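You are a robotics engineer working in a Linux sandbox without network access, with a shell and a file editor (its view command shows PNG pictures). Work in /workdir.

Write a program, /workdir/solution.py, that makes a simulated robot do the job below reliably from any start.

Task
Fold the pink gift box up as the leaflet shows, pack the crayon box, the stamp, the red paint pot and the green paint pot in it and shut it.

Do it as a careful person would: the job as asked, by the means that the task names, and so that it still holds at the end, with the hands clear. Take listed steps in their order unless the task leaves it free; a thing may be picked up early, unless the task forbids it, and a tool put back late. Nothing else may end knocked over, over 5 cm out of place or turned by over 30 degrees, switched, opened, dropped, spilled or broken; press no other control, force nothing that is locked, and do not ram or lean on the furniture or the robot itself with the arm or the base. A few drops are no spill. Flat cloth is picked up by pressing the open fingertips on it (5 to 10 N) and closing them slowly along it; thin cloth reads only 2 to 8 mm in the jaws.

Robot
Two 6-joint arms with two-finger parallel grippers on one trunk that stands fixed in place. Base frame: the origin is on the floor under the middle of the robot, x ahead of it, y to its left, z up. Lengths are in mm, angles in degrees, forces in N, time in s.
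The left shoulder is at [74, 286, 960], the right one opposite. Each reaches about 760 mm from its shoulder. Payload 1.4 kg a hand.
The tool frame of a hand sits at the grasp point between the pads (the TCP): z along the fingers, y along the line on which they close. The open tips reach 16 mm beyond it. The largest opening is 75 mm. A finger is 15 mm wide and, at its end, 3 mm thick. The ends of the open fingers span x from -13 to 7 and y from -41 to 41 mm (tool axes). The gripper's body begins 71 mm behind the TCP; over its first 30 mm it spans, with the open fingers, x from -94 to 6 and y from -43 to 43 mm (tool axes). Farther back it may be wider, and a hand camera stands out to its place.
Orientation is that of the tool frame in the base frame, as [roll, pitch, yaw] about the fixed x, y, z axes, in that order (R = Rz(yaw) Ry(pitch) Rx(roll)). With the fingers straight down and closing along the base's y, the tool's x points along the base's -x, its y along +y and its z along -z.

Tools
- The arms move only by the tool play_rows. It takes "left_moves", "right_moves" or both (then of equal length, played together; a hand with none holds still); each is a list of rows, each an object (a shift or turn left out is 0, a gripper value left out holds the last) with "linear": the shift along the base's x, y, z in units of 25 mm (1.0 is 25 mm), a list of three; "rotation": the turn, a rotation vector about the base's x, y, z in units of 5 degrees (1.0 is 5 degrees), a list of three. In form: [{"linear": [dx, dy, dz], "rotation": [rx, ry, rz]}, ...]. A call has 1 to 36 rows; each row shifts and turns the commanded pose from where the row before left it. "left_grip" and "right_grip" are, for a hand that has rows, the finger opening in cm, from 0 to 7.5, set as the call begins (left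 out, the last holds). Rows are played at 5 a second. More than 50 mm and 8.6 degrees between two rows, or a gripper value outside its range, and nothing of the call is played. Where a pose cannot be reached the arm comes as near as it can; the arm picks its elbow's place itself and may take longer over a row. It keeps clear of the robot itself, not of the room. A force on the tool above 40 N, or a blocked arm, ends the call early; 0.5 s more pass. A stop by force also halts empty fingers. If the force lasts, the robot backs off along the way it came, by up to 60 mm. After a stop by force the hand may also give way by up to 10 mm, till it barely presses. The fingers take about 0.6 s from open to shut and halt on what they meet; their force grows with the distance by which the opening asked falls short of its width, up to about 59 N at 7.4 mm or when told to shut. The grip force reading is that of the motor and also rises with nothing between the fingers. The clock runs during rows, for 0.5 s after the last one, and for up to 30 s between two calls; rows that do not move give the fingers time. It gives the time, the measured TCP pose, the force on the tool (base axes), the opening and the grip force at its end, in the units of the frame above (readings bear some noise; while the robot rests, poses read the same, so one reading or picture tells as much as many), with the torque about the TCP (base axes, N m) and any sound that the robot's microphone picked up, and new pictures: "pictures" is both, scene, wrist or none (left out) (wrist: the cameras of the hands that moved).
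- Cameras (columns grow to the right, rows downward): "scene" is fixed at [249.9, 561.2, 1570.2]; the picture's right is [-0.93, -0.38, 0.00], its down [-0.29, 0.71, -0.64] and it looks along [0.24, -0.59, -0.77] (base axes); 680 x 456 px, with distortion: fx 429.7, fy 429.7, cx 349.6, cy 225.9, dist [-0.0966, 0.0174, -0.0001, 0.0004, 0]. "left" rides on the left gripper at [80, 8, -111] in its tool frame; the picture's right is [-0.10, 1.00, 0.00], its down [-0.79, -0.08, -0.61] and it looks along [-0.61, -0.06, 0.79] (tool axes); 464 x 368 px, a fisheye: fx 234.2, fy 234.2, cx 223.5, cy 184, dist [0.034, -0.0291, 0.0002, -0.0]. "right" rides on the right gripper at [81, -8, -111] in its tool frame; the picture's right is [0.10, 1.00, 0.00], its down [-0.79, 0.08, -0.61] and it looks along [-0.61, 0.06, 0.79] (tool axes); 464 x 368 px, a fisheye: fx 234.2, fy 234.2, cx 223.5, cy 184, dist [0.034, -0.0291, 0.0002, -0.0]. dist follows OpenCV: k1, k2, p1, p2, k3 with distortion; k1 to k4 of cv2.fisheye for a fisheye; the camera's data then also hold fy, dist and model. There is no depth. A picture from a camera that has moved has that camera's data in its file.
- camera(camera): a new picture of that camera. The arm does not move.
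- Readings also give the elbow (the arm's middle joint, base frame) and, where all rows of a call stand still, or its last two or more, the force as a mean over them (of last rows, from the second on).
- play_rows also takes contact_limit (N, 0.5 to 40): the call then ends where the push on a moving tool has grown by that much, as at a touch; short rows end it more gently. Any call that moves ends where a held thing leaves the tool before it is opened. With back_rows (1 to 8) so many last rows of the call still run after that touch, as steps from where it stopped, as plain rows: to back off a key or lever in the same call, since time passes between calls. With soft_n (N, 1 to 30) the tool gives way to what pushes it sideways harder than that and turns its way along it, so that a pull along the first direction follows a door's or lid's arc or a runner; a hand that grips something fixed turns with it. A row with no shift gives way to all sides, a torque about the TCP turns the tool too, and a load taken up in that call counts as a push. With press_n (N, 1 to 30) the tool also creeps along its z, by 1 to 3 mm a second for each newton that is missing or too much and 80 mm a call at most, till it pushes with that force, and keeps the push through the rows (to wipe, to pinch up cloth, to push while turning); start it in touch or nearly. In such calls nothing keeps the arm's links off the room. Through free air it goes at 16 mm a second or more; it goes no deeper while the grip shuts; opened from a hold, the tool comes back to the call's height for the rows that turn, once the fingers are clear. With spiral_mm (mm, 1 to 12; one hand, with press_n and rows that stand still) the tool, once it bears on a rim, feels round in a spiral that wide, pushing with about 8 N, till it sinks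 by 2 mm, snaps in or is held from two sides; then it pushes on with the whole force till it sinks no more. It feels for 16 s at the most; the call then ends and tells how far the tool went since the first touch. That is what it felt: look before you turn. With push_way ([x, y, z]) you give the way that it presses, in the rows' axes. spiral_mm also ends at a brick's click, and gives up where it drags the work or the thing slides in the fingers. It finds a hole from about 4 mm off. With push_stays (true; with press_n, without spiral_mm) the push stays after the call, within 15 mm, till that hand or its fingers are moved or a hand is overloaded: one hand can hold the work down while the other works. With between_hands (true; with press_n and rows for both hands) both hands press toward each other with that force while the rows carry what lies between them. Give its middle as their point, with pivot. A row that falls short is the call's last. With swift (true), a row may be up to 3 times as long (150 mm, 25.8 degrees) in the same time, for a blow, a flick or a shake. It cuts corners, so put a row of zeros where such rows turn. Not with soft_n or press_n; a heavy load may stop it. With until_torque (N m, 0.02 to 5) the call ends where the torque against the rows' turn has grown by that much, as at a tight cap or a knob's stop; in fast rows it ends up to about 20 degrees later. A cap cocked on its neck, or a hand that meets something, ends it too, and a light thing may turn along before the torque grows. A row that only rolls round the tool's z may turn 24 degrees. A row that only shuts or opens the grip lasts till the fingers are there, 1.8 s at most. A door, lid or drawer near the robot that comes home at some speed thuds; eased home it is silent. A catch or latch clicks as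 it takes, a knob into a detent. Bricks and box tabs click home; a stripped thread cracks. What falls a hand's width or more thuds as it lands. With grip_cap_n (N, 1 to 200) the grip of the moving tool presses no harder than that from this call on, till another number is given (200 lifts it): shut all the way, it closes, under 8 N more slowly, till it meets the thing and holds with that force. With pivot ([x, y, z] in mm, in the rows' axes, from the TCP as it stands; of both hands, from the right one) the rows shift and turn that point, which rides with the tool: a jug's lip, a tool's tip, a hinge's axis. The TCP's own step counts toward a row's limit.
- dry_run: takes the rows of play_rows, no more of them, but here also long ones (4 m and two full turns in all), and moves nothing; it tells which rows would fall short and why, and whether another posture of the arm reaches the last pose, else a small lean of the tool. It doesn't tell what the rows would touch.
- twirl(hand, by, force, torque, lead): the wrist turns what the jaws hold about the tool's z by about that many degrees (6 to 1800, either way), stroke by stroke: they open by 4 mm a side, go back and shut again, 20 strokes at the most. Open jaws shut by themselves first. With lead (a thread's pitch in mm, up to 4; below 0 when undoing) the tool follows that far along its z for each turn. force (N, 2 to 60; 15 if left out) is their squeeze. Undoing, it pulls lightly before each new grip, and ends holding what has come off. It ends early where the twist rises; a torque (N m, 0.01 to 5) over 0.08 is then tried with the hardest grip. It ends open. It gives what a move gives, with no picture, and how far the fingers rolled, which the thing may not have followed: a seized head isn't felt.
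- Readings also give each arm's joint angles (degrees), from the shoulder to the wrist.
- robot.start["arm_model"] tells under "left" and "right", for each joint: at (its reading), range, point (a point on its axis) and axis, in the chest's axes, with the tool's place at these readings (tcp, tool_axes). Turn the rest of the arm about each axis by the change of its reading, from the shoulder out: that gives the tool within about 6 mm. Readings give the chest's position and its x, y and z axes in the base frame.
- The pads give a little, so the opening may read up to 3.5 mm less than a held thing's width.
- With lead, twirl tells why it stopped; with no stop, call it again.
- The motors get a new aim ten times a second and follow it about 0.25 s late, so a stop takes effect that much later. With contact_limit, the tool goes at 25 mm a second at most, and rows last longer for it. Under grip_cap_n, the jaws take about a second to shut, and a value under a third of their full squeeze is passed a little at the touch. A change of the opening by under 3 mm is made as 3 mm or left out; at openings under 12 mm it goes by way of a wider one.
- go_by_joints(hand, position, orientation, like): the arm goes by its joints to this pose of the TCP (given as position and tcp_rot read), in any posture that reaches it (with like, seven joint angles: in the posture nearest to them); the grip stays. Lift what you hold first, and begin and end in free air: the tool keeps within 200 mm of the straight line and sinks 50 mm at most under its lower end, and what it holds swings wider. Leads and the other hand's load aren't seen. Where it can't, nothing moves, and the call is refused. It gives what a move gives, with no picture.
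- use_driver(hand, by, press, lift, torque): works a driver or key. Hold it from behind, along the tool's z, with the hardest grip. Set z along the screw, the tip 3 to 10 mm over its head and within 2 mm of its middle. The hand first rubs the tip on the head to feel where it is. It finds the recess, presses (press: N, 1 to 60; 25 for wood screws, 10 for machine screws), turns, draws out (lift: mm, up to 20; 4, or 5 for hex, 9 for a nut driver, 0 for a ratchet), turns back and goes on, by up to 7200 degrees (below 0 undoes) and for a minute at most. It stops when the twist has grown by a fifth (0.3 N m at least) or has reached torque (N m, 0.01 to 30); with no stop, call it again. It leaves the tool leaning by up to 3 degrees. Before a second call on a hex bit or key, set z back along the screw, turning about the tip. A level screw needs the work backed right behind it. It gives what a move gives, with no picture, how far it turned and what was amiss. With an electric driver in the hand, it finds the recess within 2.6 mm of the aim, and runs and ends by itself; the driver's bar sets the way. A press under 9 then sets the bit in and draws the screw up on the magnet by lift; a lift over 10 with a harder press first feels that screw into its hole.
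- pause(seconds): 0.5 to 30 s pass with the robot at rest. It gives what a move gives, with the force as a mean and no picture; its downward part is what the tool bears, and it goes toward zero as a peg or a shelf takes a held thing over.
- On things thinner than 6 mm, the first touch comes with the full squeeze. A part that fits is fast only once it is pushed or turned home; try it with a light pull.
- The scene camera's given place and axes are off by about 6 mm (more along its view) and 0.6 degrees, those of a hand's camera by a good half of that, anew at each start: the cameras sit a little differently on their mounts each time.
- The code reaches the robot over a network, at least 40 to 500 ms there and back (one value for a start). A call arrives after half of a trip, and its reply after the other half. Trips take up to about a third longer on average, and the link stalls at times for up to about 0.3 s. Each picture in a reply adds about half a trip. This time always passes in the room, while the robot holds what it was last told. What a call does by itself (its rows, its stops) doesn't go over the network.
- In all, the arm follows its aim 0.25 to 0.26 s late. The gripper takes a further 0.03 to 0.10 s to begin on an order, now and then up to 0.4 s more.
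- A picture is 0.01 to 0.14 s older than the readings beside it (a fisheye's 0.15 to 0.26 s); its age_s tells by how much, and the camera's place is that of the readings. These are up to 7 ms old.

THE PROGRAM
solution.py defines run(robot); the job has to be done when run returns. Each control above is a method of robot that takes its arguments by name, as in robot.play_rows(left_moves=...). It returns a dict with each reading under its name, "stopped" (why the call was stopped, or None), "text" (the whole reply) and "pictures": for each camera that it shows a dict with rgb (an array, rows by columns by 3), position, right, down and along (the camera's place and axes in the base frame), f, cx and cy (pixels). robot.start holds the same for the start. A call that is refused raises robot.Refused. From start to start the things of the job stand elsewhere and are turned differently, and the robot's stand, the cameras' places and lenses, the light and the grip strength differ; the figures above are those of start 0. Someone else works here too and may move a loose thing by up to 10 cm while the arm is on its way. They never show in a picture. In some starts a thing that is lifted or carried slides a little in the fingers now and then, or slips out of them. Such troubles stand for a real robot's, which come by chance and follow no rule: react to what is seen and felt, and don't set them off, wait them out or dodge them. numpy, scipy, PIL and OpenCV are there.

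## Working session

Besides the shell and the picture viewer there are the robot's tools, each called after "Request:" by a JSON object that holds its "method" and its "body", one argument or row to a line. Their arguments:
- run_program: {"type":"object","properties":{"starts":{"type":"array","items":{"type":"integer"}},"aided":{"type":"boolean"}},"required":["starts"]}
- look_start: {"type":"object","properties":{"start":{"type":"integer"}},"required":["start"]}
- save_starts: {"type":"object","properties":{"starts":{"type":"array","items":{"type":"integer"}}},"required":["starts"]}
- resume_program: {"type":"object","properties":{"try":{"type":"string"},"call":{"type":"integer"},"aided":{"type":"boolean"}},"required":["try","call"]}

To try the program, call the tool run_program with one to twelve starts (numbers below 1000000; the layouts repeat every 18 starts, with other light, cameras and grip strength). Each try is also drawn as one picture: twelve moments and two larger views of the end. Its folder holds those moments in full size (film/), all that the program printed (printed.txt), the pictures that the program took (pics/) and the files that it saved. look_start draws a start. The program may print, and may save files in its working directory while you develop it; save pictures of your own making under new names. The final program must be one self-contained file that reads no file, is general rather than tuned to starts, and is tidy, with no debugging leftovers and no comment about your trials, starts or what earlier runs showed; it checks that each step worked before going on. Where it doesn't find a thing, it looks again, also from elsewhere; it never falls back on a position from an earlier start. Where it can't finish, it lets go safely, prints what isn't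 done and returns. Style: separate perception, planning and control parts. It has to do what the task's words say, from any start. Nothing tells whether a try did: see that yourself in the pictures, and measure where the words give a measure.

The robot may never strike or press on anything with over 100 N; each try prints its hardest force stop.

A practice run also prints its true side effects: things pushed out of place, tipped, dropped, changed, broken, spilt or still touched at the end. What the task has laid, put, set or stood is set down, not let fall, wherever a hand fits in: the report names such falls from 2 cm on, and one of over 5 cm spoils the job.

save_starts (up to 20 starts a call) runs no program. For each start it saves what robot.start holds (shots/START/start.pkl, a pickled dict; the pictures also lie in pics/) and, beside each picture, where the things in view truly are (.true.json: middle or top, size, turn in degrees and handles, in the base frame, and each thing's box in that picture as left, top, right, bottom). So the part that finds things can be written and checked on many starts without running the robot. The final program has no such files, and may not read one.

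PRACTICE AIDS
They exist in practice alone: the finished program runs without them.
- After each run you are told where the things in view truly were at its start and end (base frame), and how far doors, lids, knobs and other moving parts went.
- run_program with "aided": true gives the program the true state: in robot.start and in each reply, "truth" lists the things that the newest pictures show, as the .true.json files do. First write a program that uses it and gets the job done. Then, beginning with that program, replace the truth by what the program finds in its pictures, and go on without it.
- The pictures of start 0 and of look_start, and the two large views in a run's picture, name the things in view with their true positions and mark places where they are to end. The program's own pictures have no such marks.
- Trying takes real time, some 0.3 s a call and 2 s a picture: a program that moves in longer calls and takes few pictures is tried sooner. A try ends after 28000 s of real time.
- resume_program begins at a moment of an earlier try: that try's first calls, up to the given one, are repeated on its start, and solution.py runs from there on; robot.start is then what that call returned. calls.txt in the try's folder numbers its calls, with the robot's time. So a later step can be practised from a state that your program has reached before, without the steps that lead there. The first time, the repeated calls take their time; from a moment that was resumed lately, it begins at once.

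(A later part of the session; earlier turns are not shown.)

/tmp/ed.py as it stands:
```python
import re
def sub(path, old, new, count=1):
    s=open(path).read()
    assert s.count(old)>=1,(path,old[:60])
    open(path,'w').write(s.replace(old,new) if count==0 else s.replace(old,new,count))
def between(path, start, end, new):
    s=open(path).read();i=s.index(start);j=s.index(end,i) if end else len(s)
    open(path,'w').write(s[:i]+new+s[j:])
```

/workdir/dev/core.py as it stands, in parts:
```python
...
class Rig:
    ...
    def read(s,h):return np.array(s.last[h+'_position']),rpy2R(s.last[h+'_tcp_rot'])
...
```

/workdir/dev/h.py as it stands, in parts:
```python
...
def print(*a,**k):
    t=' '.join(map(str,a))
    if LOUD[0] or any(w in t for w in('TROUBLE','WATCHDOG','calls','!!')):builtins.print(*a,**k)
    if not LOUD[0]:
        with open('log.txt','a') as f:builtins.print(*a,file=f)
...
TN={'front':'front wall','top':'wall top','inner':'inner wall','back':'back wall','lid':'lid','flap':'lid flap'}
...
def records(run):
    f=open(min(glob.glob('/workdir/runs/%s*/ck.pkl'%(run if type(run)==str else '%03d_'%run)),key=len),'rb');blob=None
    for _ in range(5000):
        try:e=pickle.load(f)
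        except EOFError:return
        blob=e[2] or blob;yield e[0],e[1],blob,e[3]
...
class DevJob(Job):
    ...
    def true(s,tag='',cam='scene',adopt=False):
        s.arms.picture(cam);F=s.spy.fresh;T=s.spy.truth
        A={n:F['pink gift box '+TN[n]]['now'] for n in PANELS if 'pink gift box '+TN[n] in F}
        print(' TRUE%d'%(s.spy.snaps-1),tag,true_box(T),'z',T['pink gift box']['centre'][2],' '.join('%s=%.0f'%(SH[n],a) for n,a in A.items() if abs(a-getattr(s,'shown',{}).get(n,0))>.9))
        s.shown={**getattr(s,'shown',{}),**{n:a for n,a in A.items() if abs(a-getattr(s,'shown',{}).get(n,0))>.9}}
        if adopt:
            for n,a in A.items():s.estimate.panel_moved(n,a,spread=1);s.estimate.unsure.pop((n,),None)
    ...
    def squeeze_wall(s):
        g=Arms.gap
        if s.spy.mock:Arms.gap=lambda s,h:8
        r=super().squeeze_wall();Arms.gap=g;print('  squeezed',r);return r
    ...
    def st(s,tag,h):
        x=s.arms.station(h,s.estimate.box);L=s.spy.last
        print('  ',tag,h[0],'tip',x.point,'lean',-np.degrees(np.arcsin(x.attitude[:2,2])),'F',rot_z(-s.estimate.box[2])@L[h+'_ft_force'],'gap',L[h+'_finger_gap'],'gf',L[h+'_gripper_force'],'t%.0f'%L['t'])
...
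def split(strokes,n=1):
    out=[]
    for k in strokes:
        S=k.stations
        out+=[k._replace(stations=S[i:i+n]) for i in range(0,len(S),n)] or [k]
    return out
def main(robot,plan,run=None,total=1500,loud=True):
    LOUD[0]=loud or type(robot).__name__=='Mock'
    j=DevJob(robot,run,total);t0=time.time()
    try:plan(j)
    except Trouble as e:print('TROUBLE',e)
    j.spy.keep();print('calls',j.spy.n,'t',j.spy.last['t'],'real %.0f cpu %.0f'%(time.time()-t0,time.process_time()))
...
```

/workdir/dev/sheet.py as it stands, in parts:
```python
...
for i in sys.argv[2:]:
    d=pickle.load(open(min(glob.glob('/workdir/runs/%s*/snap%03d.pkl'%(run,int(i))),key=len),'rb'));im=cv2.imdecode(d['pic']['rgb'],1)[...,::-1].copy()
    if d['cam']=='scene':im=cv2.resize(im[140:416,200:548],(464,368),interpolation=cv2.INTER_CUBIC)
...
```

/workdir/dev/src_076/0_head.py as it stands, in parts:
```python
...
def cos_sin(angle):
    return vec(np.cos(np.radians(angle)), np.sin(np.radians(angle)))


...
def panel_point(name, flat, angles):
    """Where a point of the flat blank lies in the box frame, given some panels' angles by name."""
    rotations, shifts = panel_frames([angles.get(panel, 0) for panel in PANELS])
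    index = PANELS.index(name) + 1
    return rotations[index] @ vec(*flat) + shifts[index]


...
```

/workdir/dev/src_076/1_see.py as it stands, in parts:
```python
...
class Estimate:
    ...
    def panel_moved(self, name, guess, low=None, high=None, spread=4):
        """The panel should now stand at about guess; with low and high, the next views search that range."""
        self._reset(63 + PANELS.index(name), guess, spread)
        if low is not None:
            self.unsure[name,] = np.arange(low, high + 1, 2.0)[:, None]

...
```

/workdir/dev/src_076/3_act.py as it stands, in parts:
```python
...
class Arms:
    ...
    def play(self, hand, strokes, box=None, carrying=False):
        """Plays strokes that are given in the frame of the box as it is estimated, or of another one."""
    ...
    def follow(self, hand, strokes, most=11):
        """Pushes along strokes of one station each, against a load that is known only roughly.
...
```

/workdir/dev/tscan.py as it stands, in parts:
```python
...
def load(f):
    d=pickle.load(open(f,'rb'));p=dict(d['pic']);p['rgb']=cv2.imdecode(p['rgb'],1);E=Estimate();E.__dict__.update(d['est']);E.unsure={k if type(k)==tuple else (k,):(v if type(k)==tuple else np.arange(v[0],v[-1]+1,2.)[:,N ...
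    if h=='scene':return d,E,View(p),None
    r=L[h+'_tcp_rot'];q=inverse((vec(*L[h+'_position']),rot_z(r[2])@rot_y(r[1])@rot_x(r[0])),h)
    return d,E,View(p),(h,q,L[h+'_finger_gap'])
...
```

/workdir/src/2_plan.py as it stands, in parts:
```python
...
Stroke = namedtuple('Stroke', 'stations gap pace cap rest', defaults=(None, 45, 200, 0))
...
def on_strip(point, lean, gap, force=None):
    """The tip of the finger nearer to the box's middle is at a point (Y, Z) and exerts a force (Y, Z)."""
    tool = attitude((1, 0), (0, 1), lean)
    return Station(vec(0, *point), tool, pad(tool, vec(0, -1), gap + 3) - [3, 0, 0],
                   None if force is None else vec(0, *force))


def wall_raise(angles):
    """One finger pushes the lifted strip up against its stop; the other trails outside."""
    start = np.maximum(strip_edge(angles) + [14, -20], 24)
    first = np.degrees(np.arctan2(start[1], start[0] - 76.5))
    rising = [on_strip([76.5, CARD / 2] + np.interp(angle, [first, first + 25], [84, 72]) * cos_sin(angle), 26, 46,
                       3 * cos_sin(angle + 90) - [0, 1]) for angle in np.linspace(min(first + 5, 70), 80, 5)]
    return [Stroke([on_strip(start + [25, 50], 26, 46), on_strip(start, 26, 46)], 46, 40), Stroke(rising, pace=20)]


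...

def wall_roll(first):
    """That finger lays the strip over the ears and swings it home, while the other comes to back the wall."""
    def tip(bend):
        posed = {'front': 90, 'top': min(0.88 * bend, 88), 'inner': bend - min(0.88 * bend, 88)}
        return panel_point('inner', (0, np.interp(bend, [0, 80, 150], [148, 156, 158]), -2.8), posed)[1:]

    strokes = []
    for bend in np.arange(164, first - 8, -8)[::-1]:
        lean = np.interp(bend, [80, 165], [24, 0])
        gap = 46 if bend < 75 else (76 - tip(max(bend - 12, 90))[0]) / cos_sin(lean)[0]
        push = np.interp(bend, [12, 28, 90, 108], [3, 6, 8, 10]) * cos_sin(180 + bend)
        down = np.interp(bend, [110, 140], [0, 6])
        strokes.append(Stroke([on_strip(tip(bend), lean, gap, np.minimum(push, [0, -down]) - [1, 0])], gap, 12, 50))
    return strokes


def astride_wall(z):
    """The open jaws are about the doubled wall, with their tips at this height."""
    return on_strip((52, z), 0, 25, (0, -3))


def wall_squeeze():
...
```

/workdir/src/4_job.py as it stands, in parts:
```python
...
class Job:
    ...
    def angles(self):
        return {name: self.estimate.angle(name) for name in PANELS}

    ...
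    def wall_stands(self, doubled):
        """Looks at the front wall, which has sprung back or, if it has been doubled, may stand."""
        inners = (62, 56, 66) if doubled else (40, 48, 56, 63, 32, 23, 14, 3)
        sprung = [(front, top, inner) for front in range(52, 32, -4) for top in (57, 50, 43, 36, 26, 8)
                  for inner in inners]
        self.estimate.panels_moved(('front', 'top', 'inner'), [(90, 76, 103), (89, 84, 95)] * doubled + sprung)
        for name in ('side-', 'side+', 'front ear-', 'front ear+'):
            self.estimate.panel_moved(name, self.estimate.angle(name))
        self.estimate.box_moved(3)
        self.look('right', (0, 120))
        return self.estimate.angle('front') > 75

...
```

```bash
cd /workdir; cp dev/src_076/*.py src/; python3 - <<'E'
import sys;sys.path.insert(0,'/tmp')
from ed import *
p='src/2_plan.py'
sub(p,"np.interp(angle, [first, first + 25], [84, 72])","np.interp(angle, [first, first + 25], [84, 63])")
between(p,"def wall_roll(first):","def astride_wall",'''def wall_roll(first):
    """That finger lays the strip over the ears and swings it home, while the other comes to back the wall.

    It bears close to the wall's top at first, so that the outer crease is overfolded before the inner one gives.
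    """
    def tip(bend, flat):
        posed = {'front': 90, 'top': min(0.88 * bend, 88), 'inner': bend - min(0.88 * bend, 88)}
        return panel_point('inner', (0, flat, -2.8), posed)[1:]

    strokes = []
    for bend in np.arange(164, first - 8, -8)[::-1]:
        lean = np.interp(bend, [80, 165], [24, 0])
        gap = 46 if bend < 75 else (76 - tip(max(bend - 12, 90), 157)[0]) / cos_sin(lean)[0]
        push = np.interp(bend, [12, 28, 90, 108], [4, 7, 10, 11]) * cos_sin(180 + bend)
        down = np.interp(bend, [110, 140], [0, 6])
        bearing = tip(bend, np.interp(bend, [0, 108, 150], [141, 146, 158]))
        strokes.append(Stroke([on_strip(bearing, lean, gap, np.minimum(push, [0, -down]) - [1, 0])], gap, 12, 50))
    return strokes


''')
E
cat > solution.py <<'E'
import sys
sys.path.insert(0,'/workdir/dev')
from h import *
import h
def plan(j):
    j.watch=('right',1)
    j.estimate.panel_moved('side+', 89)
    j.arms.play('right', wall_raise(j.angles()));j.st('raised','right');j.true('','right')
    print(j.arms.follow('right', wall_roll(4)))
    j.watch=None
    j.squeeze_wall()
    print(j.wall_stands(True));j.true('end','right')
def run(robot):main(robot,plan,'076_start47',2400,True)
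E
python3 - <<'E'
import sys;sys.path.insert(0,'/workdir/dev')
from h import *
for i,e in enumerate(records('076_start47')):
    if 272<i<284:print(i,e[3]['t'],e[3]['left_position'],e[3]['right_position'],list(e[1]['holds']))
E
```

```text
273 422.4 [365.8, 174.0, 751.5] [368.0, -18.1, 874.8] []
274 425.5 [369.3, 212.4, 844.7] [367.7, -18.1, 874.5] []
275 428.8 [308.6, 184.2, 864.8] [367.7, -18.2, 874.6] []
276 428.8 [308.6, 184.2, 864.8] [367.7, -18.2, 874.6] []
277 430.5 [310.2, 183.2, 775.4] [367.7, -18.2, 874.6] []
278 432.4 [300.5, 186.1, 759.7] [367.7, -18.2, 874.6] []
279 433.6 [304.7, 185.1, 759.5] [367.7, -18.3, 874.6] ['left']
280 435.3 [304.5, 186.1, 759.0] [366.1, -60.2, 781.2] ['left']
281 437.4 [304.4, 186.0, 758.9] [367.7, 18.4, 819.4] ['left']
282 438.7 [304.4, 186.0, 758.9] [368.2, 43.5, 823.3] ['left']
283 439.8 [304.4, 186.0, 758.9] [368.1, 51.0, 819.2] ['left']
```

Request:
{"method": "resume_program", "body": {
  "try": "076_start47",
  "call": 279,
  "aided": true
}}

```text
start 47: the program ran to its end; ended at 479 s after 45 calls; force stops 0; side effects: gift box is still touched; gift box left side is still touched; picture: runs/078_start47/film.png
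truly, at the start (base frame, mm): pink gift box middle [401.0, 124.0, 741.0], turned -179.0 degrees; crayon box middle [475.0, -312.0, 757.0], turned -88.0 degrees; pink gift box inside top [401.0, 123.0, 743.0], turned -179.0 degrees; stamp middle [310.0, -308.0, 758.0], turned -97.0 degrees; red paint pot middle [394.0, -272.0, 763.0], turned -111.0 degrees; green paint pot middle [392.0, -348.0, 763.0], turned -71.0 degrees; pink gift box right back ear middle [295.0, 23.0, 741.0], turned to 0.0 degrees (shut 90.0, open 0.0); pink gift box right side middle [292.0, 122.0, 741.0], turned to 0.0 degrees (shut 90.0, open 0.0); goods board middle [390.0, -310.0, 744.0], turned -91.0 degrees; pink gift box right lid wing middle [307.0, -74.0, 741.0], turned to 0.0 degrees (shut 90.0, open 0.0); pink gift box back wall middle [404.0, 25.0, 741.0], turned to -0.0 degrees (shut 90.0, open 0.0); pink gift box lid flap middle [409.0, -158.0, 741.0], turned to 0.0 degrees (shut 90.0, open 0.0); pink gift box lid middle [406.0, -69.0, 741.0], turned to 0.0 degrees (shut 90.0, open 0.0); pink gift box right front ear middle [290.0, 223.0, 741.0], turned to -0.0 degrees (shut 90.0, open 0.0); pink gift box front wall middle [399.0, 224.0, 741.0], turned to -0.0 degrees (shut 90.0, open 0.0); pink gift box wall top middle [398.0, 249.0, 741.0], turned to -0.0 degrees (shut 90.0, open 0.0)
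truly, at the end (base frame, mm): pink gift box middle [370.0, 139.0, 741.0], turned -1.0 degrees; crayon box middle [475.0, -312.0, 757.0], turned -88.0 degrees; pink gift box inside top [370.0, 141.0, 743.0], turned -1.0 degrees; stamp middle [310.0, -308.0, 758.0], turned -97.0 degrees; red paint pot middle [394.0, -272.0, 763.0], turned -111.0 degrees; green paint pot middle [392.0, -348.0, 763.0], turned -71.0 degrees; pink gift box left side middle [284.0, 140.0, 764.0], turned to 89.3 degrees (shut 90.0, open 0.0); pink gift box left back ear middle [285.0, 239.0, 764.0], turned to 0.5 degrees (shut 90.0, open 0.0); pink gift box wall top middle [369.0, 66.0, 787.0], turned to 81.7 degrees (shut 90.0, open 0.0); pink gift box back wall middle [371.0, 239.0, 741.0], turned to 0.0 degrees (shut 90.0, open 0.0); pink gift box inner wall middle [370.0, 70.0, 765.0], turned to 97.3 degrees (shut 90.0, open 0.0); pink gift box front wall middle [369.0, 62.0, 764.0], turned to 89.4 degrees (shut 90.0, open 0.0); pink gift box left front ear middle [311.0, 67.0, 764.0], turned to 89.6 degrees (shut 90.0, open 0.0); pink gift box right front ear middle [428.0, 65.0, 765.0], turned to 89.6 degrees (shut 90.0, open 0.0); pink gift box left lid wing middle [292.0, 336.0, 759.0], turned to 93.3 degrees (shut 90.0, open 0.0); pink gift box right side middle [457.0, 138.0, 764.0], turned to 88.8 degrees (shut 90.0, open 0.0)
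truly, parts that move: pink gift box right back ear turns from 90 (shut) to 0 (open) degrees: 0 at the start, -10.6 to 0.5 on the way, 0.4 at the end; pink gift box right side turns from 90 (shut) to 0 (open) degrees: 0 at the start, 0 to 139.1 on the way, 88.8 at the end; pink gift box right lid wing turns from 90 (shut) to 0 (open) degrees: 0 at the start, 0 to 168.5 on the way, 92 at the end; pink gift box back wall turns from 90 (shut) to 0 (open) degrees: -0 at the start, -0.1 to 0.4 on the way, 0 at the end; pink gift box lid flap turns from 90 (shut) to 0 (open) degrees: 0 at the start, 0 to 113.4 on the way, 56.5 at the end; pink gift box lid turns from 90 (shut) to 0 (open) degrees: 0 at the start, 0 to 0.1 on the way, -0 at the end; pink gift box right front ear turns from 90 (shut) to 0 (open) degrees: -0 at the start, -10.7 to 155.8 on the way, 89.6 at the end; pink gift box front wall turns from 90 (shut) to 0 (open) degrees: -0 at the start, -0 to 90.6 on the way, 89.4 at the end
restored 0.3
   raised r tip [  1.9 105.4  59.6] lean [ 0.3 27.7] F [8.1 7.2 0.9] gap 45.4 gf 0.1 t437
 TRUE0  [ 368.  138. -180.] z 741.0 front=78 top=13 inner=5 s+=92 fe-=86 fe+=89
   f r [-1. 64. 71.] lag [ 1.  8. -5.] F [-6.2 -1.9] gap 45 gf 0
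 TRUE1  [ 368.  138. -180.] z 741.0 front=90 top=18 inner=8 s-=79 fe-=92
   f r [-1. 60. 69.] lag [ 1.  4. -5.] F [-5.3 -5.4] gap 45 gf 0
 TRUE2  [ 368.  138. -180.] z 741.0 top=24 inner=12 fe-=94
   f r [-1. 58. 64.] lag [ 1.  1. -4.] F [-3.8 -8.1] gap 46 gf 0
 TRUE3  [ 368.  138. -180.] z 741.0 top=34 inner=13 fe-=95
   f r [-1. 57. 56.] lag [ 1. -2. -1.] F [ -2.1 -10.5] gap 39 gf 2
 TRUE4  [ 367.  138. -180.] z 741.0 top=50 s-=81 fe-=98
   f r [-1. 54. 50.] lag [ 1. -0.  3.] F [ -1.4 -11.6] gap 39 gf 2
 TRUE5  [ 367.  138. -180.] z 741.0 top=67 inner=16 s-=85
   f r [-1. 53. 46.] lag [ 1. -2. -2.] F [ -0.1 -11.7] gap 36 gf 2
 TRUE6  [ 367.  138. -180.] z 741.0 top=72 inner=23 s-=86 fe-=97
   f r [-1. 53. 43.] lag [ 1. -3. -3.] F [ -0.7 -11.9] gap 36 gf 0
 TRUE7  [ 367.  138. -180.] z 741.0 front=90 top=73 inner=34 s-=87 fe-=96
   f r [-1. 54. 41.] lag [ 1. -4. -5.] F [ -1.5 -12.2] gap 36 gf 0
 TRUE8  [ 367.  138. -180.] z 741.0 inner=38
   f r [ 1. 47. 19.] lag [-1.  3. 17.] F [ -2.7 -13.9] gap 36 gf 1
 TRUE9  [ 367.  138. -180.] z 741.0 front=90 top=98 inner=44 s-=90 fe-=92
   f r [ 1. 48. 14.] lag [-1.  4.  9.] F [-0.6 -6.1] gap 26 gf 2
 TRUE10  [ 367.  138. -180.] z 741.0 inner=52 fe-=91
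   >> 24 stopped in row 1 (right hand): the held thing left the tool; the commanded pose is now the measured one
True
   f r [-1. 49. 11.] lag [1. 3. 3.] F [ 0. -3.] gap 26 gf 1
   f r [-0. 51.  9.] lag [0. 1. 2.] F [ 0.5 -2.2] gap 26 gf 1
   f r [-0. 51.  9.] lag [0. 1. 2.] F [ 0.7 -1.7] gap 26 gf 1
   f r [ 0. 50. 10.] lag [-0.  2.  1.] F [ 1.  -1.1] gap 26 gf 1
   wall_seat r tip [ 2.8 70.7  9.7] lean [0.  0.3] F [1.3 1.4 1. ] gap 8.4 gf 52.7 t465
 TRUE11 wall_seat [ 370.  139. -181.] z 741.0 top=71 inner=109 s-=88 s+=89 fe-=90
   >> 38 heard: click, click
   wall_release r tip [ 2.6 71.4 -0.7] lean [ 0.4 -0.3] F [-0.7 -0.1 22.3] gap 9.2 gf 12.2 t472
 TRUE12 wall_release [ 370.  139. -181.] z 741.0 top=82 inner=98
  squeezed True
 see13 t478 r ok 0.89 [-1.4  4.1  0.5] front 91/89 top 76/82 inner 103/97 fe+ 85/90 
True
 TRUE14 end [ 370.  139. -181.] z 741.0 front=89 inner=97
calls 45 t 477.7 real 124 cpu 2
```

```bash
cd /workdir; cut -c1-140 runs/078*/printed.txt
```

```text
restored 0.3
   raised r tip [  1.9 105.4  59.6] lean [ 0.3 27.7] F [8.1 7.2 0.9] gap 45.4 gf 0.1 t437
 TRUE0  [ 368.  138. -180.] z 741.0 front=78 top=13 inner=5 s+=92 fe-=86 fe+=89
   f r [-1. 64. 71.] lag [ 1.  8. -5.] F [-6.2 -1.9] gap 45 gf 0
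 TRUE1  [ 368.  138. -180.] z 741.0 front=90 top=18 inner=8 s-=79 fe-=92
   f r [-1. 60. 69.] lag [ 1.  4. -5.] F [-5.3 -5.4] gap 45 gf 0
 TRUE2  [ 368.  138. -180.] z 741.0 top=24 inner=12 fe-=94
   f r [-1. 58. 64.] lag [ 1.  1. -4.] F [-3.8 -8.1] gap 46 gf 0
 TRUE3  [ 368.  138. -180.] z 741.0 top=34 inner=13 fe-=95
   f r [-1. 57. 56.] lag [ 1. -2. -1.] F [ -2.1 -10.5] gap 39 gf 2
 TRUE4  [ 367.  138. -180.] z 741.0 top=50 s-=81 fe-=98
   f r [-1. 54. 50.] lag [ 1. -0.  3.] F [ -1.4 -11.6] gap 39 gf 2
 TRUE5  [ 367.  138. -180.] z 741.0 top=67 inner=16 s-=85
   f r [-1. 53. 46.] lag [ 1. -2. -2.] F [ -0.1 -11.7] gap 36 gf 2
 TRUE6  [ 367.  138. -180.] z 741.0 top=72 inner=23 s-=86 fe-=97
   f r [-1. 53. 43.] lag [ 1. -3. -3.] F [ -0.7 -11.9] gap 36 gf 0
 TRUE7  [ 367.  138. -180.] z 741.0 front=90 top=73 inner=34 s-=87 fe-=96
   f r [-1. 54. 41.] lag [ 1. -4. -5.] F [ -1.5 -12.2] gap 36 gf 0
 TRUE8  [ 367.  138. -180.] z 741.0 inner=38
   f r [ 1. 47. 19.] lag [-1.  3. 17.] F [ -2.7 -13.9] gap 36 gf 1
 TRUE9  [ 367.  138. -180.] z 741.0 front=90 top=98 inner=44 s-=90 fe-=92
   f r [ 1. 48. 14.] lag [-1.  4.  9.] F [-0.6 -6.1] gap 26 gf 2
 TRUE10  [ 367.  138. -180.] z 741.0 inner=52 fe-=91
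   >> 24 stopped in row 1 (right hand): the held thing left the tool; the commanded pose is now the measured one
True
   f r [-1. 49. 11.] lag [1. 3. 3.] F [ 0. -3.] gap 26 gf 1
   f r [-0. 51.  9.] lag [0. 1. 2.] F [ 0.5 -2.2] gap 26 gf 1
   f r [-0. 51.  9.] lag [0. 1. 2.] F [ 0.7 -1.7] gap 26 gf 1
   f r [ 0. 50. 10.] lag [-0.  2.  1.] F [ 1.  -1.1] gap 26 gf 1
   wall_seat r tip [ 2.8 70.7  9.7] lean [0.  0.3] F [1.3 1.4 1. ] gap 8.4 gf 52.7 t465
 TRUE11 wall_seat [ 370.  139. -181.] z 741.0 top=71 inner=109 s-=88 s+=89 fe-=90
   >> 38 heard: click, click
   wall_release r tip [ 2.6 71.4 -0.7] lean [ 0.4 -0.3] F [-0.7 -0.1 22.3] gap 9.2 gf 12.2 t472
 TRUE12 wall_release [ 370.  139. -181.] z 741.0 top=82 inner=98
  squeezed True
 see13 t478 r ok 0.89 [-1.4  4.1  0.5] front 91/89 top 76/82 inner 103/97 fe+ 85/90 
True
 TRUE14 end [ 370.  139. -181.] z 741.0 front=89 inner=97
calls 45 t 477.7 real 124 cpu 2
```

```bash
cd /workdir; cat > /tmp/roll.py <<'E'
import sys,pickle,glob,re
sys.path.insert(0,'/workdir/dev')
from h import *
import builtins
for run in sorted(glob.glob('/workdir/runs/%s_start*'%sys.argv[1])):
    t=open(run+'/log.txt').read();t=t[t.index('== fold_front_wall'):];t=t[:t.index('wall_seat')] if 'wall_seat' in t else t
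    out=[]
    for l in t.split('\n'):
        m=re.match(r'\s+f r \[\s*\S+\s+(\S+)\s+(\S+)\].*F \[\s*(\S+)\s+(\S+)\s*\]',l)
        if m:out.append('%d,%d/%.0f'%(float(m[1]),float(m[2]),-float(m[4])))
        m=re.match(r' TRUE(\d+)',l)
        if m:
            T=pickle.load(open(run+'/snap%03d.pkl'%int(m[1]),'rb'))['truth']
            out.append('['+' '.join('%.0f'%T['pink gift box '+TN[n]]['now'] for n in('top','inner','side-','side+','front ear-','front ear+'))+']')
        if '>>' in l:out.append('!')
    builtins.print(run[23:],' '.join(out[2:int(sys.argv[2])]))
E
python3 /tmp/roll.py 076 15
```

```text
18 49,68/6 48,58/8 [53 15 82 88 98 91] 46,39/9 47,36/8 44,35/7 43,32/8 [98 24 90 90 91 90] 43,25/8 47,22/7 50,20/6 49,16/3 [97 58 90 90 90 90]
20 50,67/6 49,55/8 [59 16 83 91 98 93] 49,39/9 46,36/8 43,33/6 44,31/6 [98 23 90 91 90 90] 45,26/7 48,22/7 50,17/3 51,17/4 [98 53 90 91 90 90]
21 50,66/6 48,57/7 [57 16 82 87 98 92] 47,41/8 47,35/8 45,34/5 45,32/7 [98 20 91 90 92 91] 45,28/8 48,22/8 51,19/8 51,13/3 [97 57 90 90 90 90]
22 50,65/6 48,56/7 [60 13 83 89 98 90] 47,41/8 42,35/7 42,33/5 ! 44,31/5 [99 23 90 90 90 90] 46,24/6 50,18/5 50,13/3 50,13/3
23 49,68/6 48,59/8 [54 15 82 85 99 94] 45,47/9 47,35/10 42,32/6 43,31/6 [99 26 91 91 91 92] 45,28/7 47,26/7 51,16/7 ! 49,13/3
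25 52,69/6 46,61/8 [50 13 81 86 98 93] 45,49/8 46,34/9 46,35/6 44,34/7 [99 18 91 91 92 92] 45,30/8 46,20/9 49,15/3 49,14/3 [98 55 91 91 90 90]
26 50,67/6 47,55/8 [60 13 83 84 99 100] 47,52/8 46,47/10 46,44/12 41,13/14 [98 46 90 90 92 92] 45,15/4 ! 51,16/3 51,15/3 51,13/5
27 51,68/6 47,57/8 [56 15 82 86 99 93] 46,40/9 46,36/8 45,35/7 45,34/8 [98 20 90 90 91 91] 43,27/8 46,24/8 50,22/8 49,18/3 [98 53 90 90 90 90]
31 55,69/6 49,60/7 [49 13 81 89 99 102] 46,49/8 46,37/9 41,34/7 41,32/7 [98 19 91 91 93 93] 43,30/7 44,29/7 46,26/7 50,21/8 [98 46 91 91 90 90]
32 50,67/6 50,58/7 [53 15 81 90 98 91] 46,47/8 47,36/8 43,34/6 43,32/6 [99 20 91 90 91 90] 44,30/7 47,27/8 51,19/8 49,12/3 [98 57 91 90 90 90]
33 44,64/7 45,48/8 [68 27 85 88 94 89] 48,33/9 48,32/5 ! ! ! [57 17 84 90 82 87] 44,25/9 48,22/3 [96 41 90 90 90 90] 54,20/2
47 49,68/7 46,55/8 [62 15 84 92 98 90] 45,47/9 48,35/10 43,25/7 47,24/4 [71 70 87 92 92 90] 51,23/4 49,18/3 50,14/4 50,11/4 [74 84 88 92 90 90]
```

```bash
cd /workdir; sed -n 1,330p src/1_see.py
```

```text
# ======================================================================================
# Perception
# ======================================================================================

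FINGERTIP = vec(7, 2, 16)       # the corner of a finger that its camera sees; y is counted from the pad


def camera_mount(hand):
    side = mirror(hand)
    u, _, v = np.linalg.svd(np.array([[-0.098 * side, -0.787, -0.609], [0.995, -0.078 * side, -0.06 * side],
                                      [0, -0.612, 0.791]]))
    return vec(80, 8 * side, -111), u @ v


def sample(image, pixels, outside=np.nan):
    """The image's values at these pixels."""
    flat = pixels.reshape(-1, 2).astype(np.float32)
    padded = np.pad(flat, ((0, -len(flat) % 512 or 512), (0, 0))).reshape(-1, 512, 2)
    values = cv2.remap(image, padded, None, cv2.INTER_LINEAR, borderMode=cv2.BORDER_CONSTANT,
                       borderValue=(outside,) * 3)
    return values.reshape(-1, *image.shape[2:])[:len(flat)].reshape(*pixels.shape[:-1], *image.shape[2:])


def disc(size):
    return cv2.getStructuringElement(cv2.MORPH_ELLIPSE, (size, size))


class View:
    """One picture, with its lens, its place and the colour measures that are read from it."""

    def __init__(self, picture):
        self.fisheye = picture['model'] == 'fisheye'
        self.k = np.array(picture['dist'], float)
        self.focal, self.centre = vec(picture['f'], picture['fy']), vec(picture['cx'], picture['cy'])
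        u, _, v = np.linalg.svd(np.column_stack([picture['right'], picture['down'], picture['along']]))
        self.eye, self.axes = np.array(picture['position'], float), u @ v
        self.rgb = cv2.GaussianBlur(np.asarray(picture['rgb'], np.float32), (0, 0), 0.7)
        self.value = self.rgb.max(-1)
        magenta = self.rgb[..., 0] + self.rgb[..., 2] - 2 * self.rgb[..., 1]
        smooth = cv2.GaussianBlur(magenta, (0, 0), 1.2)
        grey = (smooth > -0.08 * self.value - 3) & (smooth < 0.24 * self.value + 5)
        dark = (grey & (self.value < 0.42 * np.percentile(self.value, 90))).astype(np.uint8)
        robot = cv2.dilate(cv2.morphologyEx(dark, cv2.MORPH_OPEN, disc(9)), disc(17)) & dark
        self.hidden = cv2.dilate(robot, disc(5)) > 0
        self.magenta = np.where(self.hidden, np.nan, magenta).astype(np.float32)
        pink = np.clip((magenta / (self.value + 60) - 0.04) / 0.08, 0, 1)
        self.pink = cv2.GaussianBlur(np.where(self.hidden, 0, 2 * pink - 1).astype(np.float32), (0, 0), 2)

    def lens(self, points):
        """Pixels of points given in the camera's axes."""
        k = self.k
        if self.fisheye:
            radius = np.hypot(points[..., 0], points[..., 1]) + 1e-9
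            angle = np.arctan2(radius, points[..., 2])
            bent = np.where(angle > 1.3, 9, angle * np.polyval([*k[::-1], 1], angle * angle))
            return points[..., :2] * (bent / radius)[..., None] * self.focal + self.centre
        flat = points[..., :2] / np.maximum(points[..., 2:], 1e-3)
        square = np.minimum((flat * flat).sum(-1, keepdims=True), 2.0)
        return flat * np.polyval([k[4], k[1], k[0], 1], square) * self.focal + self.centre

    def project(self, points):
        return self.lens((points - self.eye) @ self.axes)


def fingertip_error(view, hand, gap):
    """How far the fingertips lie from where the camera's given mount puts them, or None if unclear."""
    place, axes = camera_mount(hand)
    tips = np.array([FINGERTIP * [1, side, 1] + [0, side * gap / 2, 0] for side in (-1, 1)])
    found = []
    for x0, y0 in view.lens((tips - place) @ axes).round().astype(int) - [30, 22]:
        patch = cv2.resize(view.value[y0:y0 + 56, x0:x0 + 60], None, fx=4, fy=4, interpolation=cv2.INTER_CUBIC)
        finger, ground = np.percentile(patch[-30:], 12), np.median(patch[:60])
        labels = cv2.connectedComponents((patch < (finger + ground) / 2).astype(np.uint8))[1]
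        if ground - finger < 60 or not labels[-1].any():
            return None
        rows, columns = np.nonzero(labels == np.bincount(labels[-1][labels[-1] > 0]).argmax())
        top = rows.min()
        if top < 4 or np.ptp(columns[rows < top + 24]) > 50:
            return None
        found.append([x0 + (columns[rows < top + 10].mean() + 0.5) / 4 - 0.5, y0 + (top + 0.5) / 4 - 0.5])
    fit = least_squares(lambda shift: (view.lens((tips + shift - place) @ axes) - found).ravel(), np.zeros(3))
    return fit.x if abs(fit.fun).max() < 1 and np.linalg.norm(fit.x) < 16 else None


# Spread of an arm's errors: joint zeros, tool pose, give under torque, backlash, pose of the arm's foot.
ARM_SPREAD = np.array([[1, 1, 1, 3, 3, 3], [4, 4, 4, 0.5, 0.5, 0.5], [0.01, 0.1, 0.2, 0.5, 0.5, 0.5],
                       [0.01, 0.01, 0.01, 0.2, 0.3, 0.3], [8, 8, 8, 0.6, 0.6, 0.6]])


def erring_pose(errors, q, hand, torques):
    """The true pose of the frame that carries the camera, given the arm's errors."""
    zeros, tool, give, backlash, foot = errors.reshape(5, 6) * ARM_SPREAD
    position, rotation = forward(q + zeros + give * torques + backlash * np.tanh(torques / 0.05), hand)
    base, tilt = shoulder(hand) - 60 * UP, turn(foot[3:])
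    return base + tilt @ (position + rotation @ tool[:3] - base) + foot[:3], tilt @ rotation @ turn(tool[3:])


class Outline:
    """The edges of the box that a view should show: steps from pink to not pink, and cut edges on pink."""

    def __init__(self, view, box, angles, chosen):
        rotations, shifts = panel_frames(angles)
        self.origin = vec(box[0], box[1], TABLE)
        self.rotations, self.shifts = rot_z(box[2]) @ rotations, shifts @ rot_z(box[2]).T + self.origin
        frames = self.rotations[BLANK.frame[chosen]]
        point = np.einsum('nij,nj->ni', frames, BLANK.point[chosen]) + self.shifts[BLANK.frame[chosen]]
        out, face, slot = np.einsum('nij,nj->ni', frames, BLANK.out[chosen]), frames[..., 2], BLANK.slot[chosen]
        distance = np.linalg.norm(view.eye - point, axis=1)
        toward, along = (view.eye - point) / distance[:, None], np.cross(face, out)
        across = unit(np.cross(along, toward))
        width = np.where(slot, 5 * abs((out * across).sum(1)), CARD * abs((face * across).sum(1)))
        beside = across * (width / 2 + 2.5 * distance / view.focal[0])[:, None]
        hits = BLANK.first_hit(self.rotations, self.shifts, view.eye,
                               np.vstack([point, point - beside, point + beside])).reshape(3, -1)
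        before, behind = np.isfinite(hits[1]), np.isfinite(hits[2])
        cut_shows = BLANK.cut[chosen] & ((toward * out).sum(1) > 0.15) | slot
        step = (before != behind) & (abs((along * toward).sum(1)) < 0.93)
        line = before & behind & cut_shows & (width * view.focal[0] / distance > 1.3)
        keep = (step | line) & (hits[0] > 1 - 4 / distance)
        across *= np.where(before, 1, -1)[:, None]
        point += across * (width * np.where(line, 0, np.where(cut_shows, -0.17, 0.5)))[:, None]
        self.point, self.across, self.line = point[keep], across[keep], line[keep]
        self.rides_on = BLANK.rides_on[chosen][keep]
        self.pixel = view.project(self.point)
        self.tangent = view.project(self.point + along[keep]) - self.pixel
        self.normal = unit(self.tangent)[:, ::-1] * [1, -1]
        self.scale = ((view.project(self.point + self.across) - self.pixel) * self.normal).sum(1)
        self.normal *= np.sign(self.scale)[:, None]
        self.scale = abs(self.scale)
        self.width = width[keep] * self.scale

    def measure(self, view, span):
        """Per point: how far off (pixels) the best edge within span lies, if there is one, and if it is in sight."""
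        span = np.broadcast_to(span, len(self.point))
        offsets = np.arange(-np.ceil(span.max(initial=1)), np.ceil(span.max(initial=1)) + 0.1, 0.5)
        centre = self.pixel[:, None] + self.normal[:, None] * offsets[:, None]
        reach = (self.normal * np.where(self.line, self.width / 2 + 2.2, 2)[:, None])[:, None]
        near, middle, far = (sample(view.magenta, centre + k * reach) for k in (-1, 0, 1))
        rim, line = np.minimum(near, far), self.line[:, None]
        response = np.where(line, (near + far) / 2 - middle, near - far)
        clear = np.where(line, (rim > 15) & (rim - middle > 0.2 * (rim + 20)),
                         (near > 12) & (near - far > 0.45 * (abs(near) + abs(far) + 20)))
        away = abs(offsets) / span[:, None]
        merit = np.where(clear & (away <= 1), response * (1 - 0.4 * away ** 2), 0)
        best = merit.argmax(1)
        peak = np.where(clear & (abs(offsets - offsets[best][:, None]) < 2.1), response, 0)
        weight = np.maximum(peak - 0.7 * peak.max(1, keepdims=True), 0)
        return (weight @ offsets / (weight.sum(1) + 1e-9), merit.max(1) > 0,
                np.isfinite(response[:, len(offsets) // 2]))

    def coverage(self, view):
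        """The length (pixels) of the picture's edges that this outline accounts for, less what it shows in vain."""
        error, found, in_sight = self.measure(view, 3.0)
        ends = (self.pixel + self.normal * error[:, None])[:, None] + self.tangent[:, None] * [[-3], [3]]
        canvas = np.zeros(view.value.shape, np.float32)
        for chosen, worth in ((~found, -0.4), (found, 0.6), (found & (abs(error) < 2), 0.85), (found & (abs(error) < 1), 1)):
            cv2.polylines(canvas, ends[chosen & in_sight].round().astype(np.int32), False, worth, 4)
        return canvas.sum() / 5

    def slopes(self, view):
        """How each point's pixel moves with the camera's pose, and with the box's pose and its angles."""
        def about(origin):
            return np.radians(np.cross(self.point - origin, self.across))

        columns = [self.across[:, 0], self.across[:, 1], about(self.origin)[:, 2]]
        for j, (_, point, out) in enumerate(HINGES.values()):
            rotation = self.rotations[j + 1]
            swing = about(rotation @ vec(*point, 0) + self.shifts[j + 1]) @ rotation @ vec(out[1], -out[0], 0)
            columns.append(swing * self.rides_on[:, j])
        scale = self.scale[:, None]
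        return -np.hstack([self.across, about(view.eye)]) * scale, np.column_stack(columns) * scale


def search_box(view, box, angles, reach, swing, fine=False):
    """The box's place within reach and swing that best parts pink from not pink, and how well it does."""
    outline = Outline(view, box, angles, slice(None, None, 2))
    point, across = outline.point[~outline.line] - outline.origin, outline.across[~outline.line]
    step = 4 if fine else 10
    grid = np.arange(-np.ceil(reach / step), np.ceil(reach / step) + 1) * step
    shifts = np.stack(np.meshgrid(grid, grid, [0]), -1).reshape(-1, 1, 3)
    best = (-np.inf, box)
    for yaw in np.arange(-np.ceil(swing * 3 / step), np.ceil(swing * 3 / step) + 1) * step / 3:
        inside, outside = (
            sample(view.pink, view.project((point + k * step * across) @ rot_z(yaw).T + outline.origin + shifts), 0)
            for k in (-1, 1))
        score = (np.minimum(inside, -outside) + 0.5 * (inside - outside)).sum(1) / (2 * len(point))
        score -= 0.02 * ((shifts[:, 0] ** 2).sum(1) / reach ** 2 + (yaw / swing) ** 2)
        if score.max() > best[0]:
            best = (score.max(), box + [*shifts[score.argmax(), 0, :2], yaw])
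    return best if fine else search_box(view, best[1], angles, 10, 3, True)


class Estimate:
    """A Kalman filter over both arms' errors, the box's place (x, y, yaw) and its panels' angles."""

    ARM = {'left': slice(0, 30), 'right': slice(30, 60)}
    BOX, ANGLES, SHAPE, SLOP = slice(60, 63), slice(63, 77), slice(60, 77), slice(77, 83)

    def __init__(self):
        self.mean = np.zeros(83)
        self.cov = np.diag(np.r_[np.ones(60), 400, 400, 16, np.full(14, 0.1), np.ones(6)])
        self.tip_errors = {hand: [] for hand in HANDS}
        self.unsure = {}

    @property
    def box(self):
        return self.mean[self.BOX].copy()

    def box_frame(self):
        return vec(*self.box[:2], TABLE), rot_z(self.box[2])

    def angle(self, name):
        return self.mean[self.ANGLES][PANELS.index(name)]

    def tool_pose(self, q, hand):
        position, rotation = erring_pose(self.mean[self.ARM[hand]], q, hand, gravity_torques(q, hand))
        return position + rotation @ np.median(self.tip_errors[hand] or [np.zeros(3)], 0), rotation

    def _reset(self, index, value, spread):
        self.mean[index], self.cov[index, :], self.cov[:, index] = value, 0, 0
        self.cov[index, index] = spread ** 2

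    def box_moved(self, spread, to=None):
        """The box may have shifted by about this much, from where it was or from where it was taken to."""
        if to is not None:
            self.mean[self.BOX] = to
        self.cov[self.BOX, self.BOX] += np.diag([spread, spread, spread / 3]) ** 2

    def panel_moved(self, name, guess, low=None, high=None, spread=4):
        """The panel should now stand at about guess; with low and high, the next views search that range."""
        self._reset(63 + PANELS.index(name), guess, spread)
        if low is not None:
            self.unsure[name,] = np.arange(low, high + 1, 2.0)[:, None]

    def panels_moved(self, names, choices):
        """These panels stand at one of these sets of angles, most likely the first. The next views choose."""
        for name, guess in zip(names, choices[0]):
            self.panel_moved(name, guess)
        self.unsure[names] = np.array(choices, float)

    def _place_camera(self, view, state, q, hand, torques):
        """Puts the view where this state has it, and tells how its pose changes with the arm's errors."""
        place, axes = camera_mount(hand)

        def camera(errors):
            position, rotation = erring_pose(errors, q, hand, torques)
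            return position + rotation @ place, rotation @ axes

        errors = state[self.ARM[hand]]
        eye, frame = camera(errors)
        view.eye, view.axes = eye + state[self.SLOP][:3], turn(state[self.SLOP][3:]) @ frame
        nudged = [camera(errors + 0.01 * nudge) for nudge in np.eye(30)]
        return np.array([[*(e - eye), *turn_of(f @ frame.T)] for e, f in nudged]).T / 0.01

    def locate(self, view, hand, q):
        """Puts a hand camera's view where the arm's estimated errors have it."""
        self._place_camera(view, self.mean * (np.arange(83) < 77), q, hand, gravity_torques(q, hand))
        return view

    def _fit(self, view, state, arm, chosen, spans):
        """Moves the state until the chosen edges fit the view. Gives it with its covariance."""
        prior = np.linalg.inv(self.cov)
        for span in spans:
            camera_slopes = self._place_camera(view, state, *arm)
            outline = Outline(view, state[self.BOX], state[self.ANGLES], chosen)
            error, found, _ = outline.measure(view, span)
            by_camera, by_shape = outline.slopes(view)
            slopes = np.zeros((len(error), len(state)))
            slopes[:, self.ARM[arm[1]]], slopes[:, self.SLOP] = by_camera @ camera_slopes, by_camera
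            slopes[:, self.SHAPE] = by_shape
            step = np.zeros(len(state))
            for loose in (span, span / 2.5, span / 5):
                misfit = (error - slopes @ step) / max(loose, 0.8)
                weight = found / (1 + misfit ** 2) ** 2 / (1 + outline.scale ** 2 + (span / 4) ** 2)
                information = prior + slopes.T @ (slopes * weight[:, None])
                step = np.linalg.solve(information, slopes.T @ (weight * error) - prior @ (state - self.mean))
            state = state + step
        self._place_camera(view, state, *arm)
        return state, np.linalg.inv(information)

    @staticmethod
    def _support(view, box, angles, chosen, span):
        """How many of the chosen edge points are found, and how many are in sight."""
        error, found, in_sight = Outline(view, box, angles, chosen).measure(view, span)
        return (found * in_sight * (1 - 0.5 * (error / span) ** 2)).sum(), in_sight.sum()

    def _scan(self, view, state, names):
        """The best supported choice of angles for some panels, or None where the view doesn't show them.

        A panel can mimic the edges behind it, so a choice far from the guess must also explain more of the picture.
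        """
        index = [PANELS.index(name) for name in names]
        own, shapes = BLANK.rides_on[:, index].any(1), np.tile(state[self.ANGLES], (len(self.unsure[names]), 1))
        shapes[:, index] = self.unsure[names]
        off = abs(shapes - self.mean[self.ANGLES])[:, index].max(1)
        merit = np.array([self._support(view, state[self.BOX], shape, own, 3.0) for shape in shapes]) @ [1, -0.3] - off / 30
        best = max(np.argmax(np.where(off < 15, merit, -np.inf)), np.argmax(merit),
                   key=lambda i: Outline(view, state[self.BOX], shapes[i], own | self._steady()).coverage(view))
        return shapes[best, index] if merit[best] > 3 else None

    def _steady(self):
        return ~BLANK.rides_on[:, [PANELS.index(name) for names in self.unsure for name in names]].any(1)

    def _match(self, view, arm):
        """The state that fits the view's steady edges, and the share of them that it explains."""
        state, own = self.mean.copy(), self.ARM[arm[1]]
        camera_slopes = self._place_camera(view, state, *arm)
        doubt = np.sqrt(np.diag(camera_slopes @ self.cov[own, own] @ camera_slopes.T)[3:].sum() * 25
                        + np.diag(self.cov)[self.BOX] @ [0.5, 0.5, 4])
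        spans = (10, 6, 4, 3)
        if doubt > 6:
            state[self.BOX] = search_box(view, self.box, state[self.ANGLES], min(3 * doubt, 140), min(doubt, 30))[1]
            spans = (22, 16, 12) + spans
        state, _ = self._fit(view, state, arm, self._steady(), spans)
        found, in_sight = self._support(view, state[self.BOX], state[self.ANGLES], self._steady(), 2.5)
        return state, found / max(in_sight, 30)

    def absorb(self, view, hand, q, gap):
        """Takes in a hand camera's view. False, with the box left where it was, if the view does not show it."""
        tip_error = fingertip_error(view, hand, gap) if gap > 45 else None
        if tip_error is not None:
            self.tip_errors[hand].append(tip_error)
        for i, spread in enumerate((0.6, 0.6, 0.6, 0.12, 0.12, 0.12)):
            self._reset(77 + i, 0, spread)
        arm, cov = (q, hand, gravity_torques(q, hand)), self.cov.copy()
        state, share = self._match(view, arm)
        if share < 0.6:
            self.box_moved(35)
```

```bash
cd /workdir; cat dev/tr.py dev/sheet.py; python3 dev/sheet.py 076_start47 62 67 68 69 82 86
```

```text
import sys,pickle,glob
sys.path.insert(0,'/workdir/dev')
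from h import *
def snap(run,i):return pickle.load(open(min(glob.glob('/workdir/runs/%s*/snap%03d.pkl'%(run,int(i))),key=len),'rb'))
def angles(d):return {n:d['truth'].get('pink gift box '+TN[n],{}).get('now',0) for n in PANELS}
if __name__=='__main__':
  for a in sys.argv[1:]:
    r,i=a.split(':');d=snap(r,i);print(a,true_box(d['truth']),' '.join('%s=%.1f'%(SH[n],v) for n,v in angles(d).items()))
import sys,pickle,glob,cv2,numpy as np
run=sys.argv[1];ims=[]
for i in sys.argv[2:]:
    d=pickle.load(open(min(glob.glob('/workdir/runs/%s*/snap%03d.pkl'%(run,int(i))),key=len),'rb'));im=cv2.imdecode(d['pic']['rgb'],1)[...,::-1].copy()
    if d['cam']=='scene':im=cv2.resize(im[140:416,200:548],(464,368),interpolation=cv2.INTER_CUBIC)
    cv2.putText(im,i,(4,18),0,.6,(0,255,255),2);ims.append(im)
c=3 if len(ims)!=4 else 2;ims+=[ims[0]*0]*(-len(ims)%c)
cv2.imwrite('/tmp/m.png',np.vstack([np.hstack(ims[i:i+c]) for i in range(0,len(ims),c)]))
```

View /tmp/m.png

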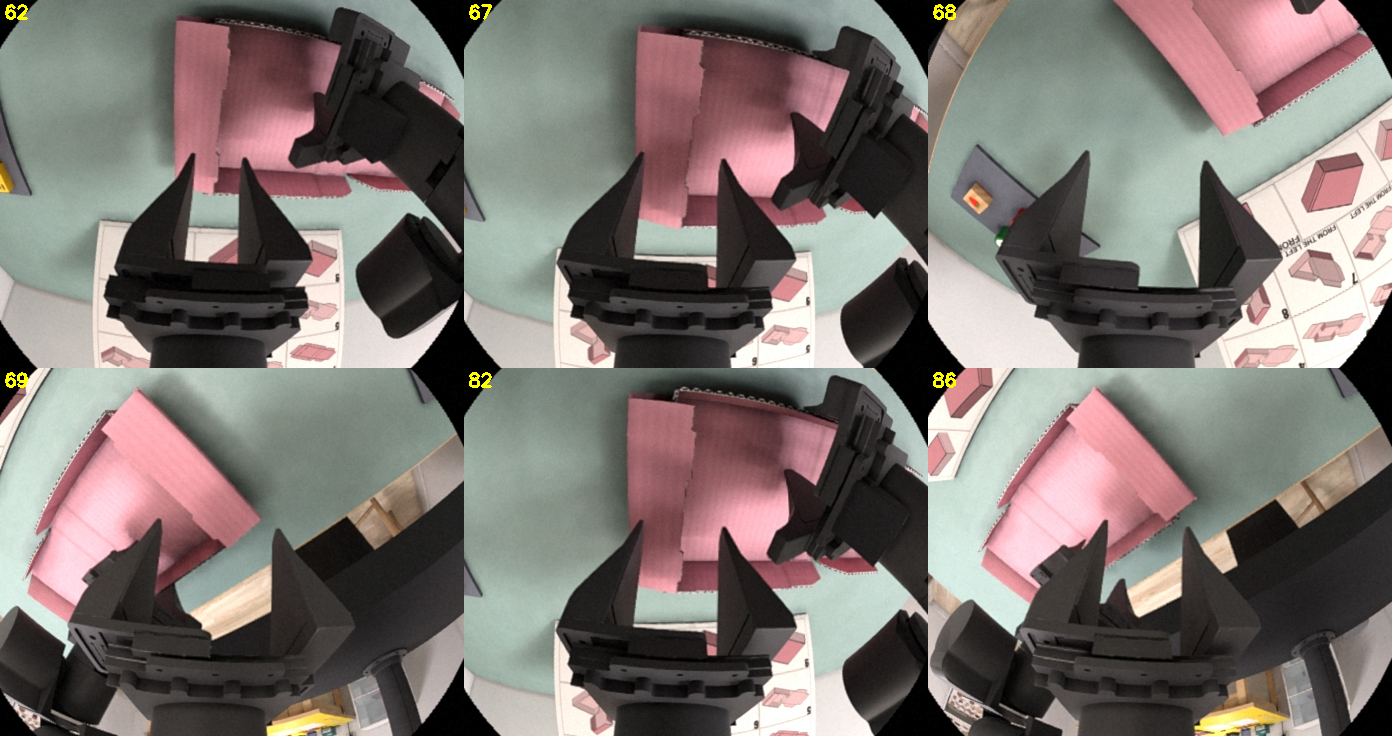

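```bash
cd /workdir; sed -n 330,410p src/1_see.py
```

```text
            self.box_moved(35)
            elsewhere, its_share = self._match(view, arm)
            if its_share > max(0.65, share + 0.15):
                state, share = elsewhere, its_share
            else:
                self.cov = cov
        if share < 0.45:
            return False
        self._place_camera(view, state, *arm)
        for names in sorted(self.unsure, key=lambda names: PANELS.index(names[0])):
            choice = self._scan(view, state, names)
            if choice is not None:
                del self.unsure[names]
                for name, angle in zip(names, choice):
                    state[63 + PANELS.index(name)] = angle
                    self.panel_moved(name, angle)
        self.mean, self.cov = self._fit(view, state, arm, self._steady(), (4, 3, 3))
        drift = np.r_[np.zeros(63), np.full(14, 0.1), np.zeros(6)]
        drift[self.ARM[hand]][:6] = (0.04 / ARM_SPREAD[0]) ** 2
        self.cov += np.diag(drift)
        return True


def plan_view(view, image, xs, ys, height, outside=0):
    """The image as it lies on a level plane this far above the table, with rows along x and columns along y."""
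    x, y = np.meshgrid(xs, ys, indexing='ij')
    return sample(image, view.project(np.stack([x, y, np.full(x.shape, TABLE + height)], -1)), outside)


def table_edge(scene):
    """The x of the table's near edge: where the top's colour begins."""
    xs, ys = np.arange(150, 560, 3.0), np.arange(-100, 600, 5.0)
    colours = np.log(plan_view(scene, scene.rgb, xs, ys, 0) + 8)
    top = np.median(colours[(plan_view(scene, scene.magenta, xs, ys, 0) < -8) & (xs[:, None] > 340)], 0)
    shade = (colours - top).mean(-1)
    alike = (np.linalg.norm(colours - top - shade[..., None], axis=-1) < 0.06) & (abs(shade) < 0.5)
    share = cv2.morphologyEx(alike.astype(np.uint8), cv2.MORPH_OPEN, disc(5)).mean(1)
    return xs[np.argmax(share > 0.05)]


# Hue and how far it may be off, least and most saturation.
COLOURS = {'red': (0, 16, 0.5, 1), 'green': (130, 42, 0.36, 1), 'yellow': (51, 14, 0.42, 1),
           'wood': (28, 19, 0.17, 0.64), 'white': (0, 180, 0, 0.3)}


def coloured(view, name):
    """For each pixel, how surely it shows this colour on a face that is turned up to the light."""
    hue, saturation, value = cv2.split(cv2.cvtColor(view.rgb, cv2.COLOR_RGB2HSV))
    middle, off, least, most = COLOURS[name]
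    lit = {'green': 0.2, 'red': 0.4}.get(name, 0.6) * np.percentile(value, 90)
    return ((abs(wrap(hue - middle)) <= off) & (saturation >= least) & (saturation <= most)) * np.minimum(
        value / lit, 1).astype(np.float32) ** 2


def find_good(view, good, near, reach):
    """The foot and the yaw of a thing within reach of a place and at its level, or None."""
    step = 1.5 if reach < 100 else 2.5
    half = int((good.length / 2 + 20) / step)
    grid = np.arange(-half - int(reach / step), half + int(reach / step) + 1) * step
    rim, middle = (plan_view(view, coloured(view, name), near[0] + grid, near[1] + grid, near[2] + good.height)
                   for name in (good.rim, good.middle))
    x, y = np.mgrid[-half:half + 1, -half:half + 1] * step

    def share(image, zone):
        return cv2.matchTemplate(image, (zone / zone.sum()).astype(np.float32), cv2.TM_CCORR)

    best = (0.85, None)
    for yaw in range(0, good.period or 1, 3 if reach < 100 else 10):
        along, across = (abs(x * axis[0] + y * axis[1]) for axis in (cos_sin(yaw), cos_sin(yaw + 90)))
        depth = np.minimum(good.length / 2 - along, good.width / 2 - across)
        band, core = 6, 13
        if not good.period:
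            depth, band, core = good.width / 2 - np.hypot(x, y), 4, 4.5
        on_rim, in_middle = share(rim, (depth >= 0) & (depth < band)), share(middle, depth >= core)
        score = (on_rim + in_middle - 0.6 * share(rim, (depth < 0) & (depth > -6))) * (np.minimum(on_rim, in_middle) > 0.3)
        if score.max() > best[0]:
            i, j = np.unravel_index(score.argmax(), score.shape)
            best = (score.max(), (near + [grid[i + half], grid[j + half], 0], yaw))
    return best[1]
```

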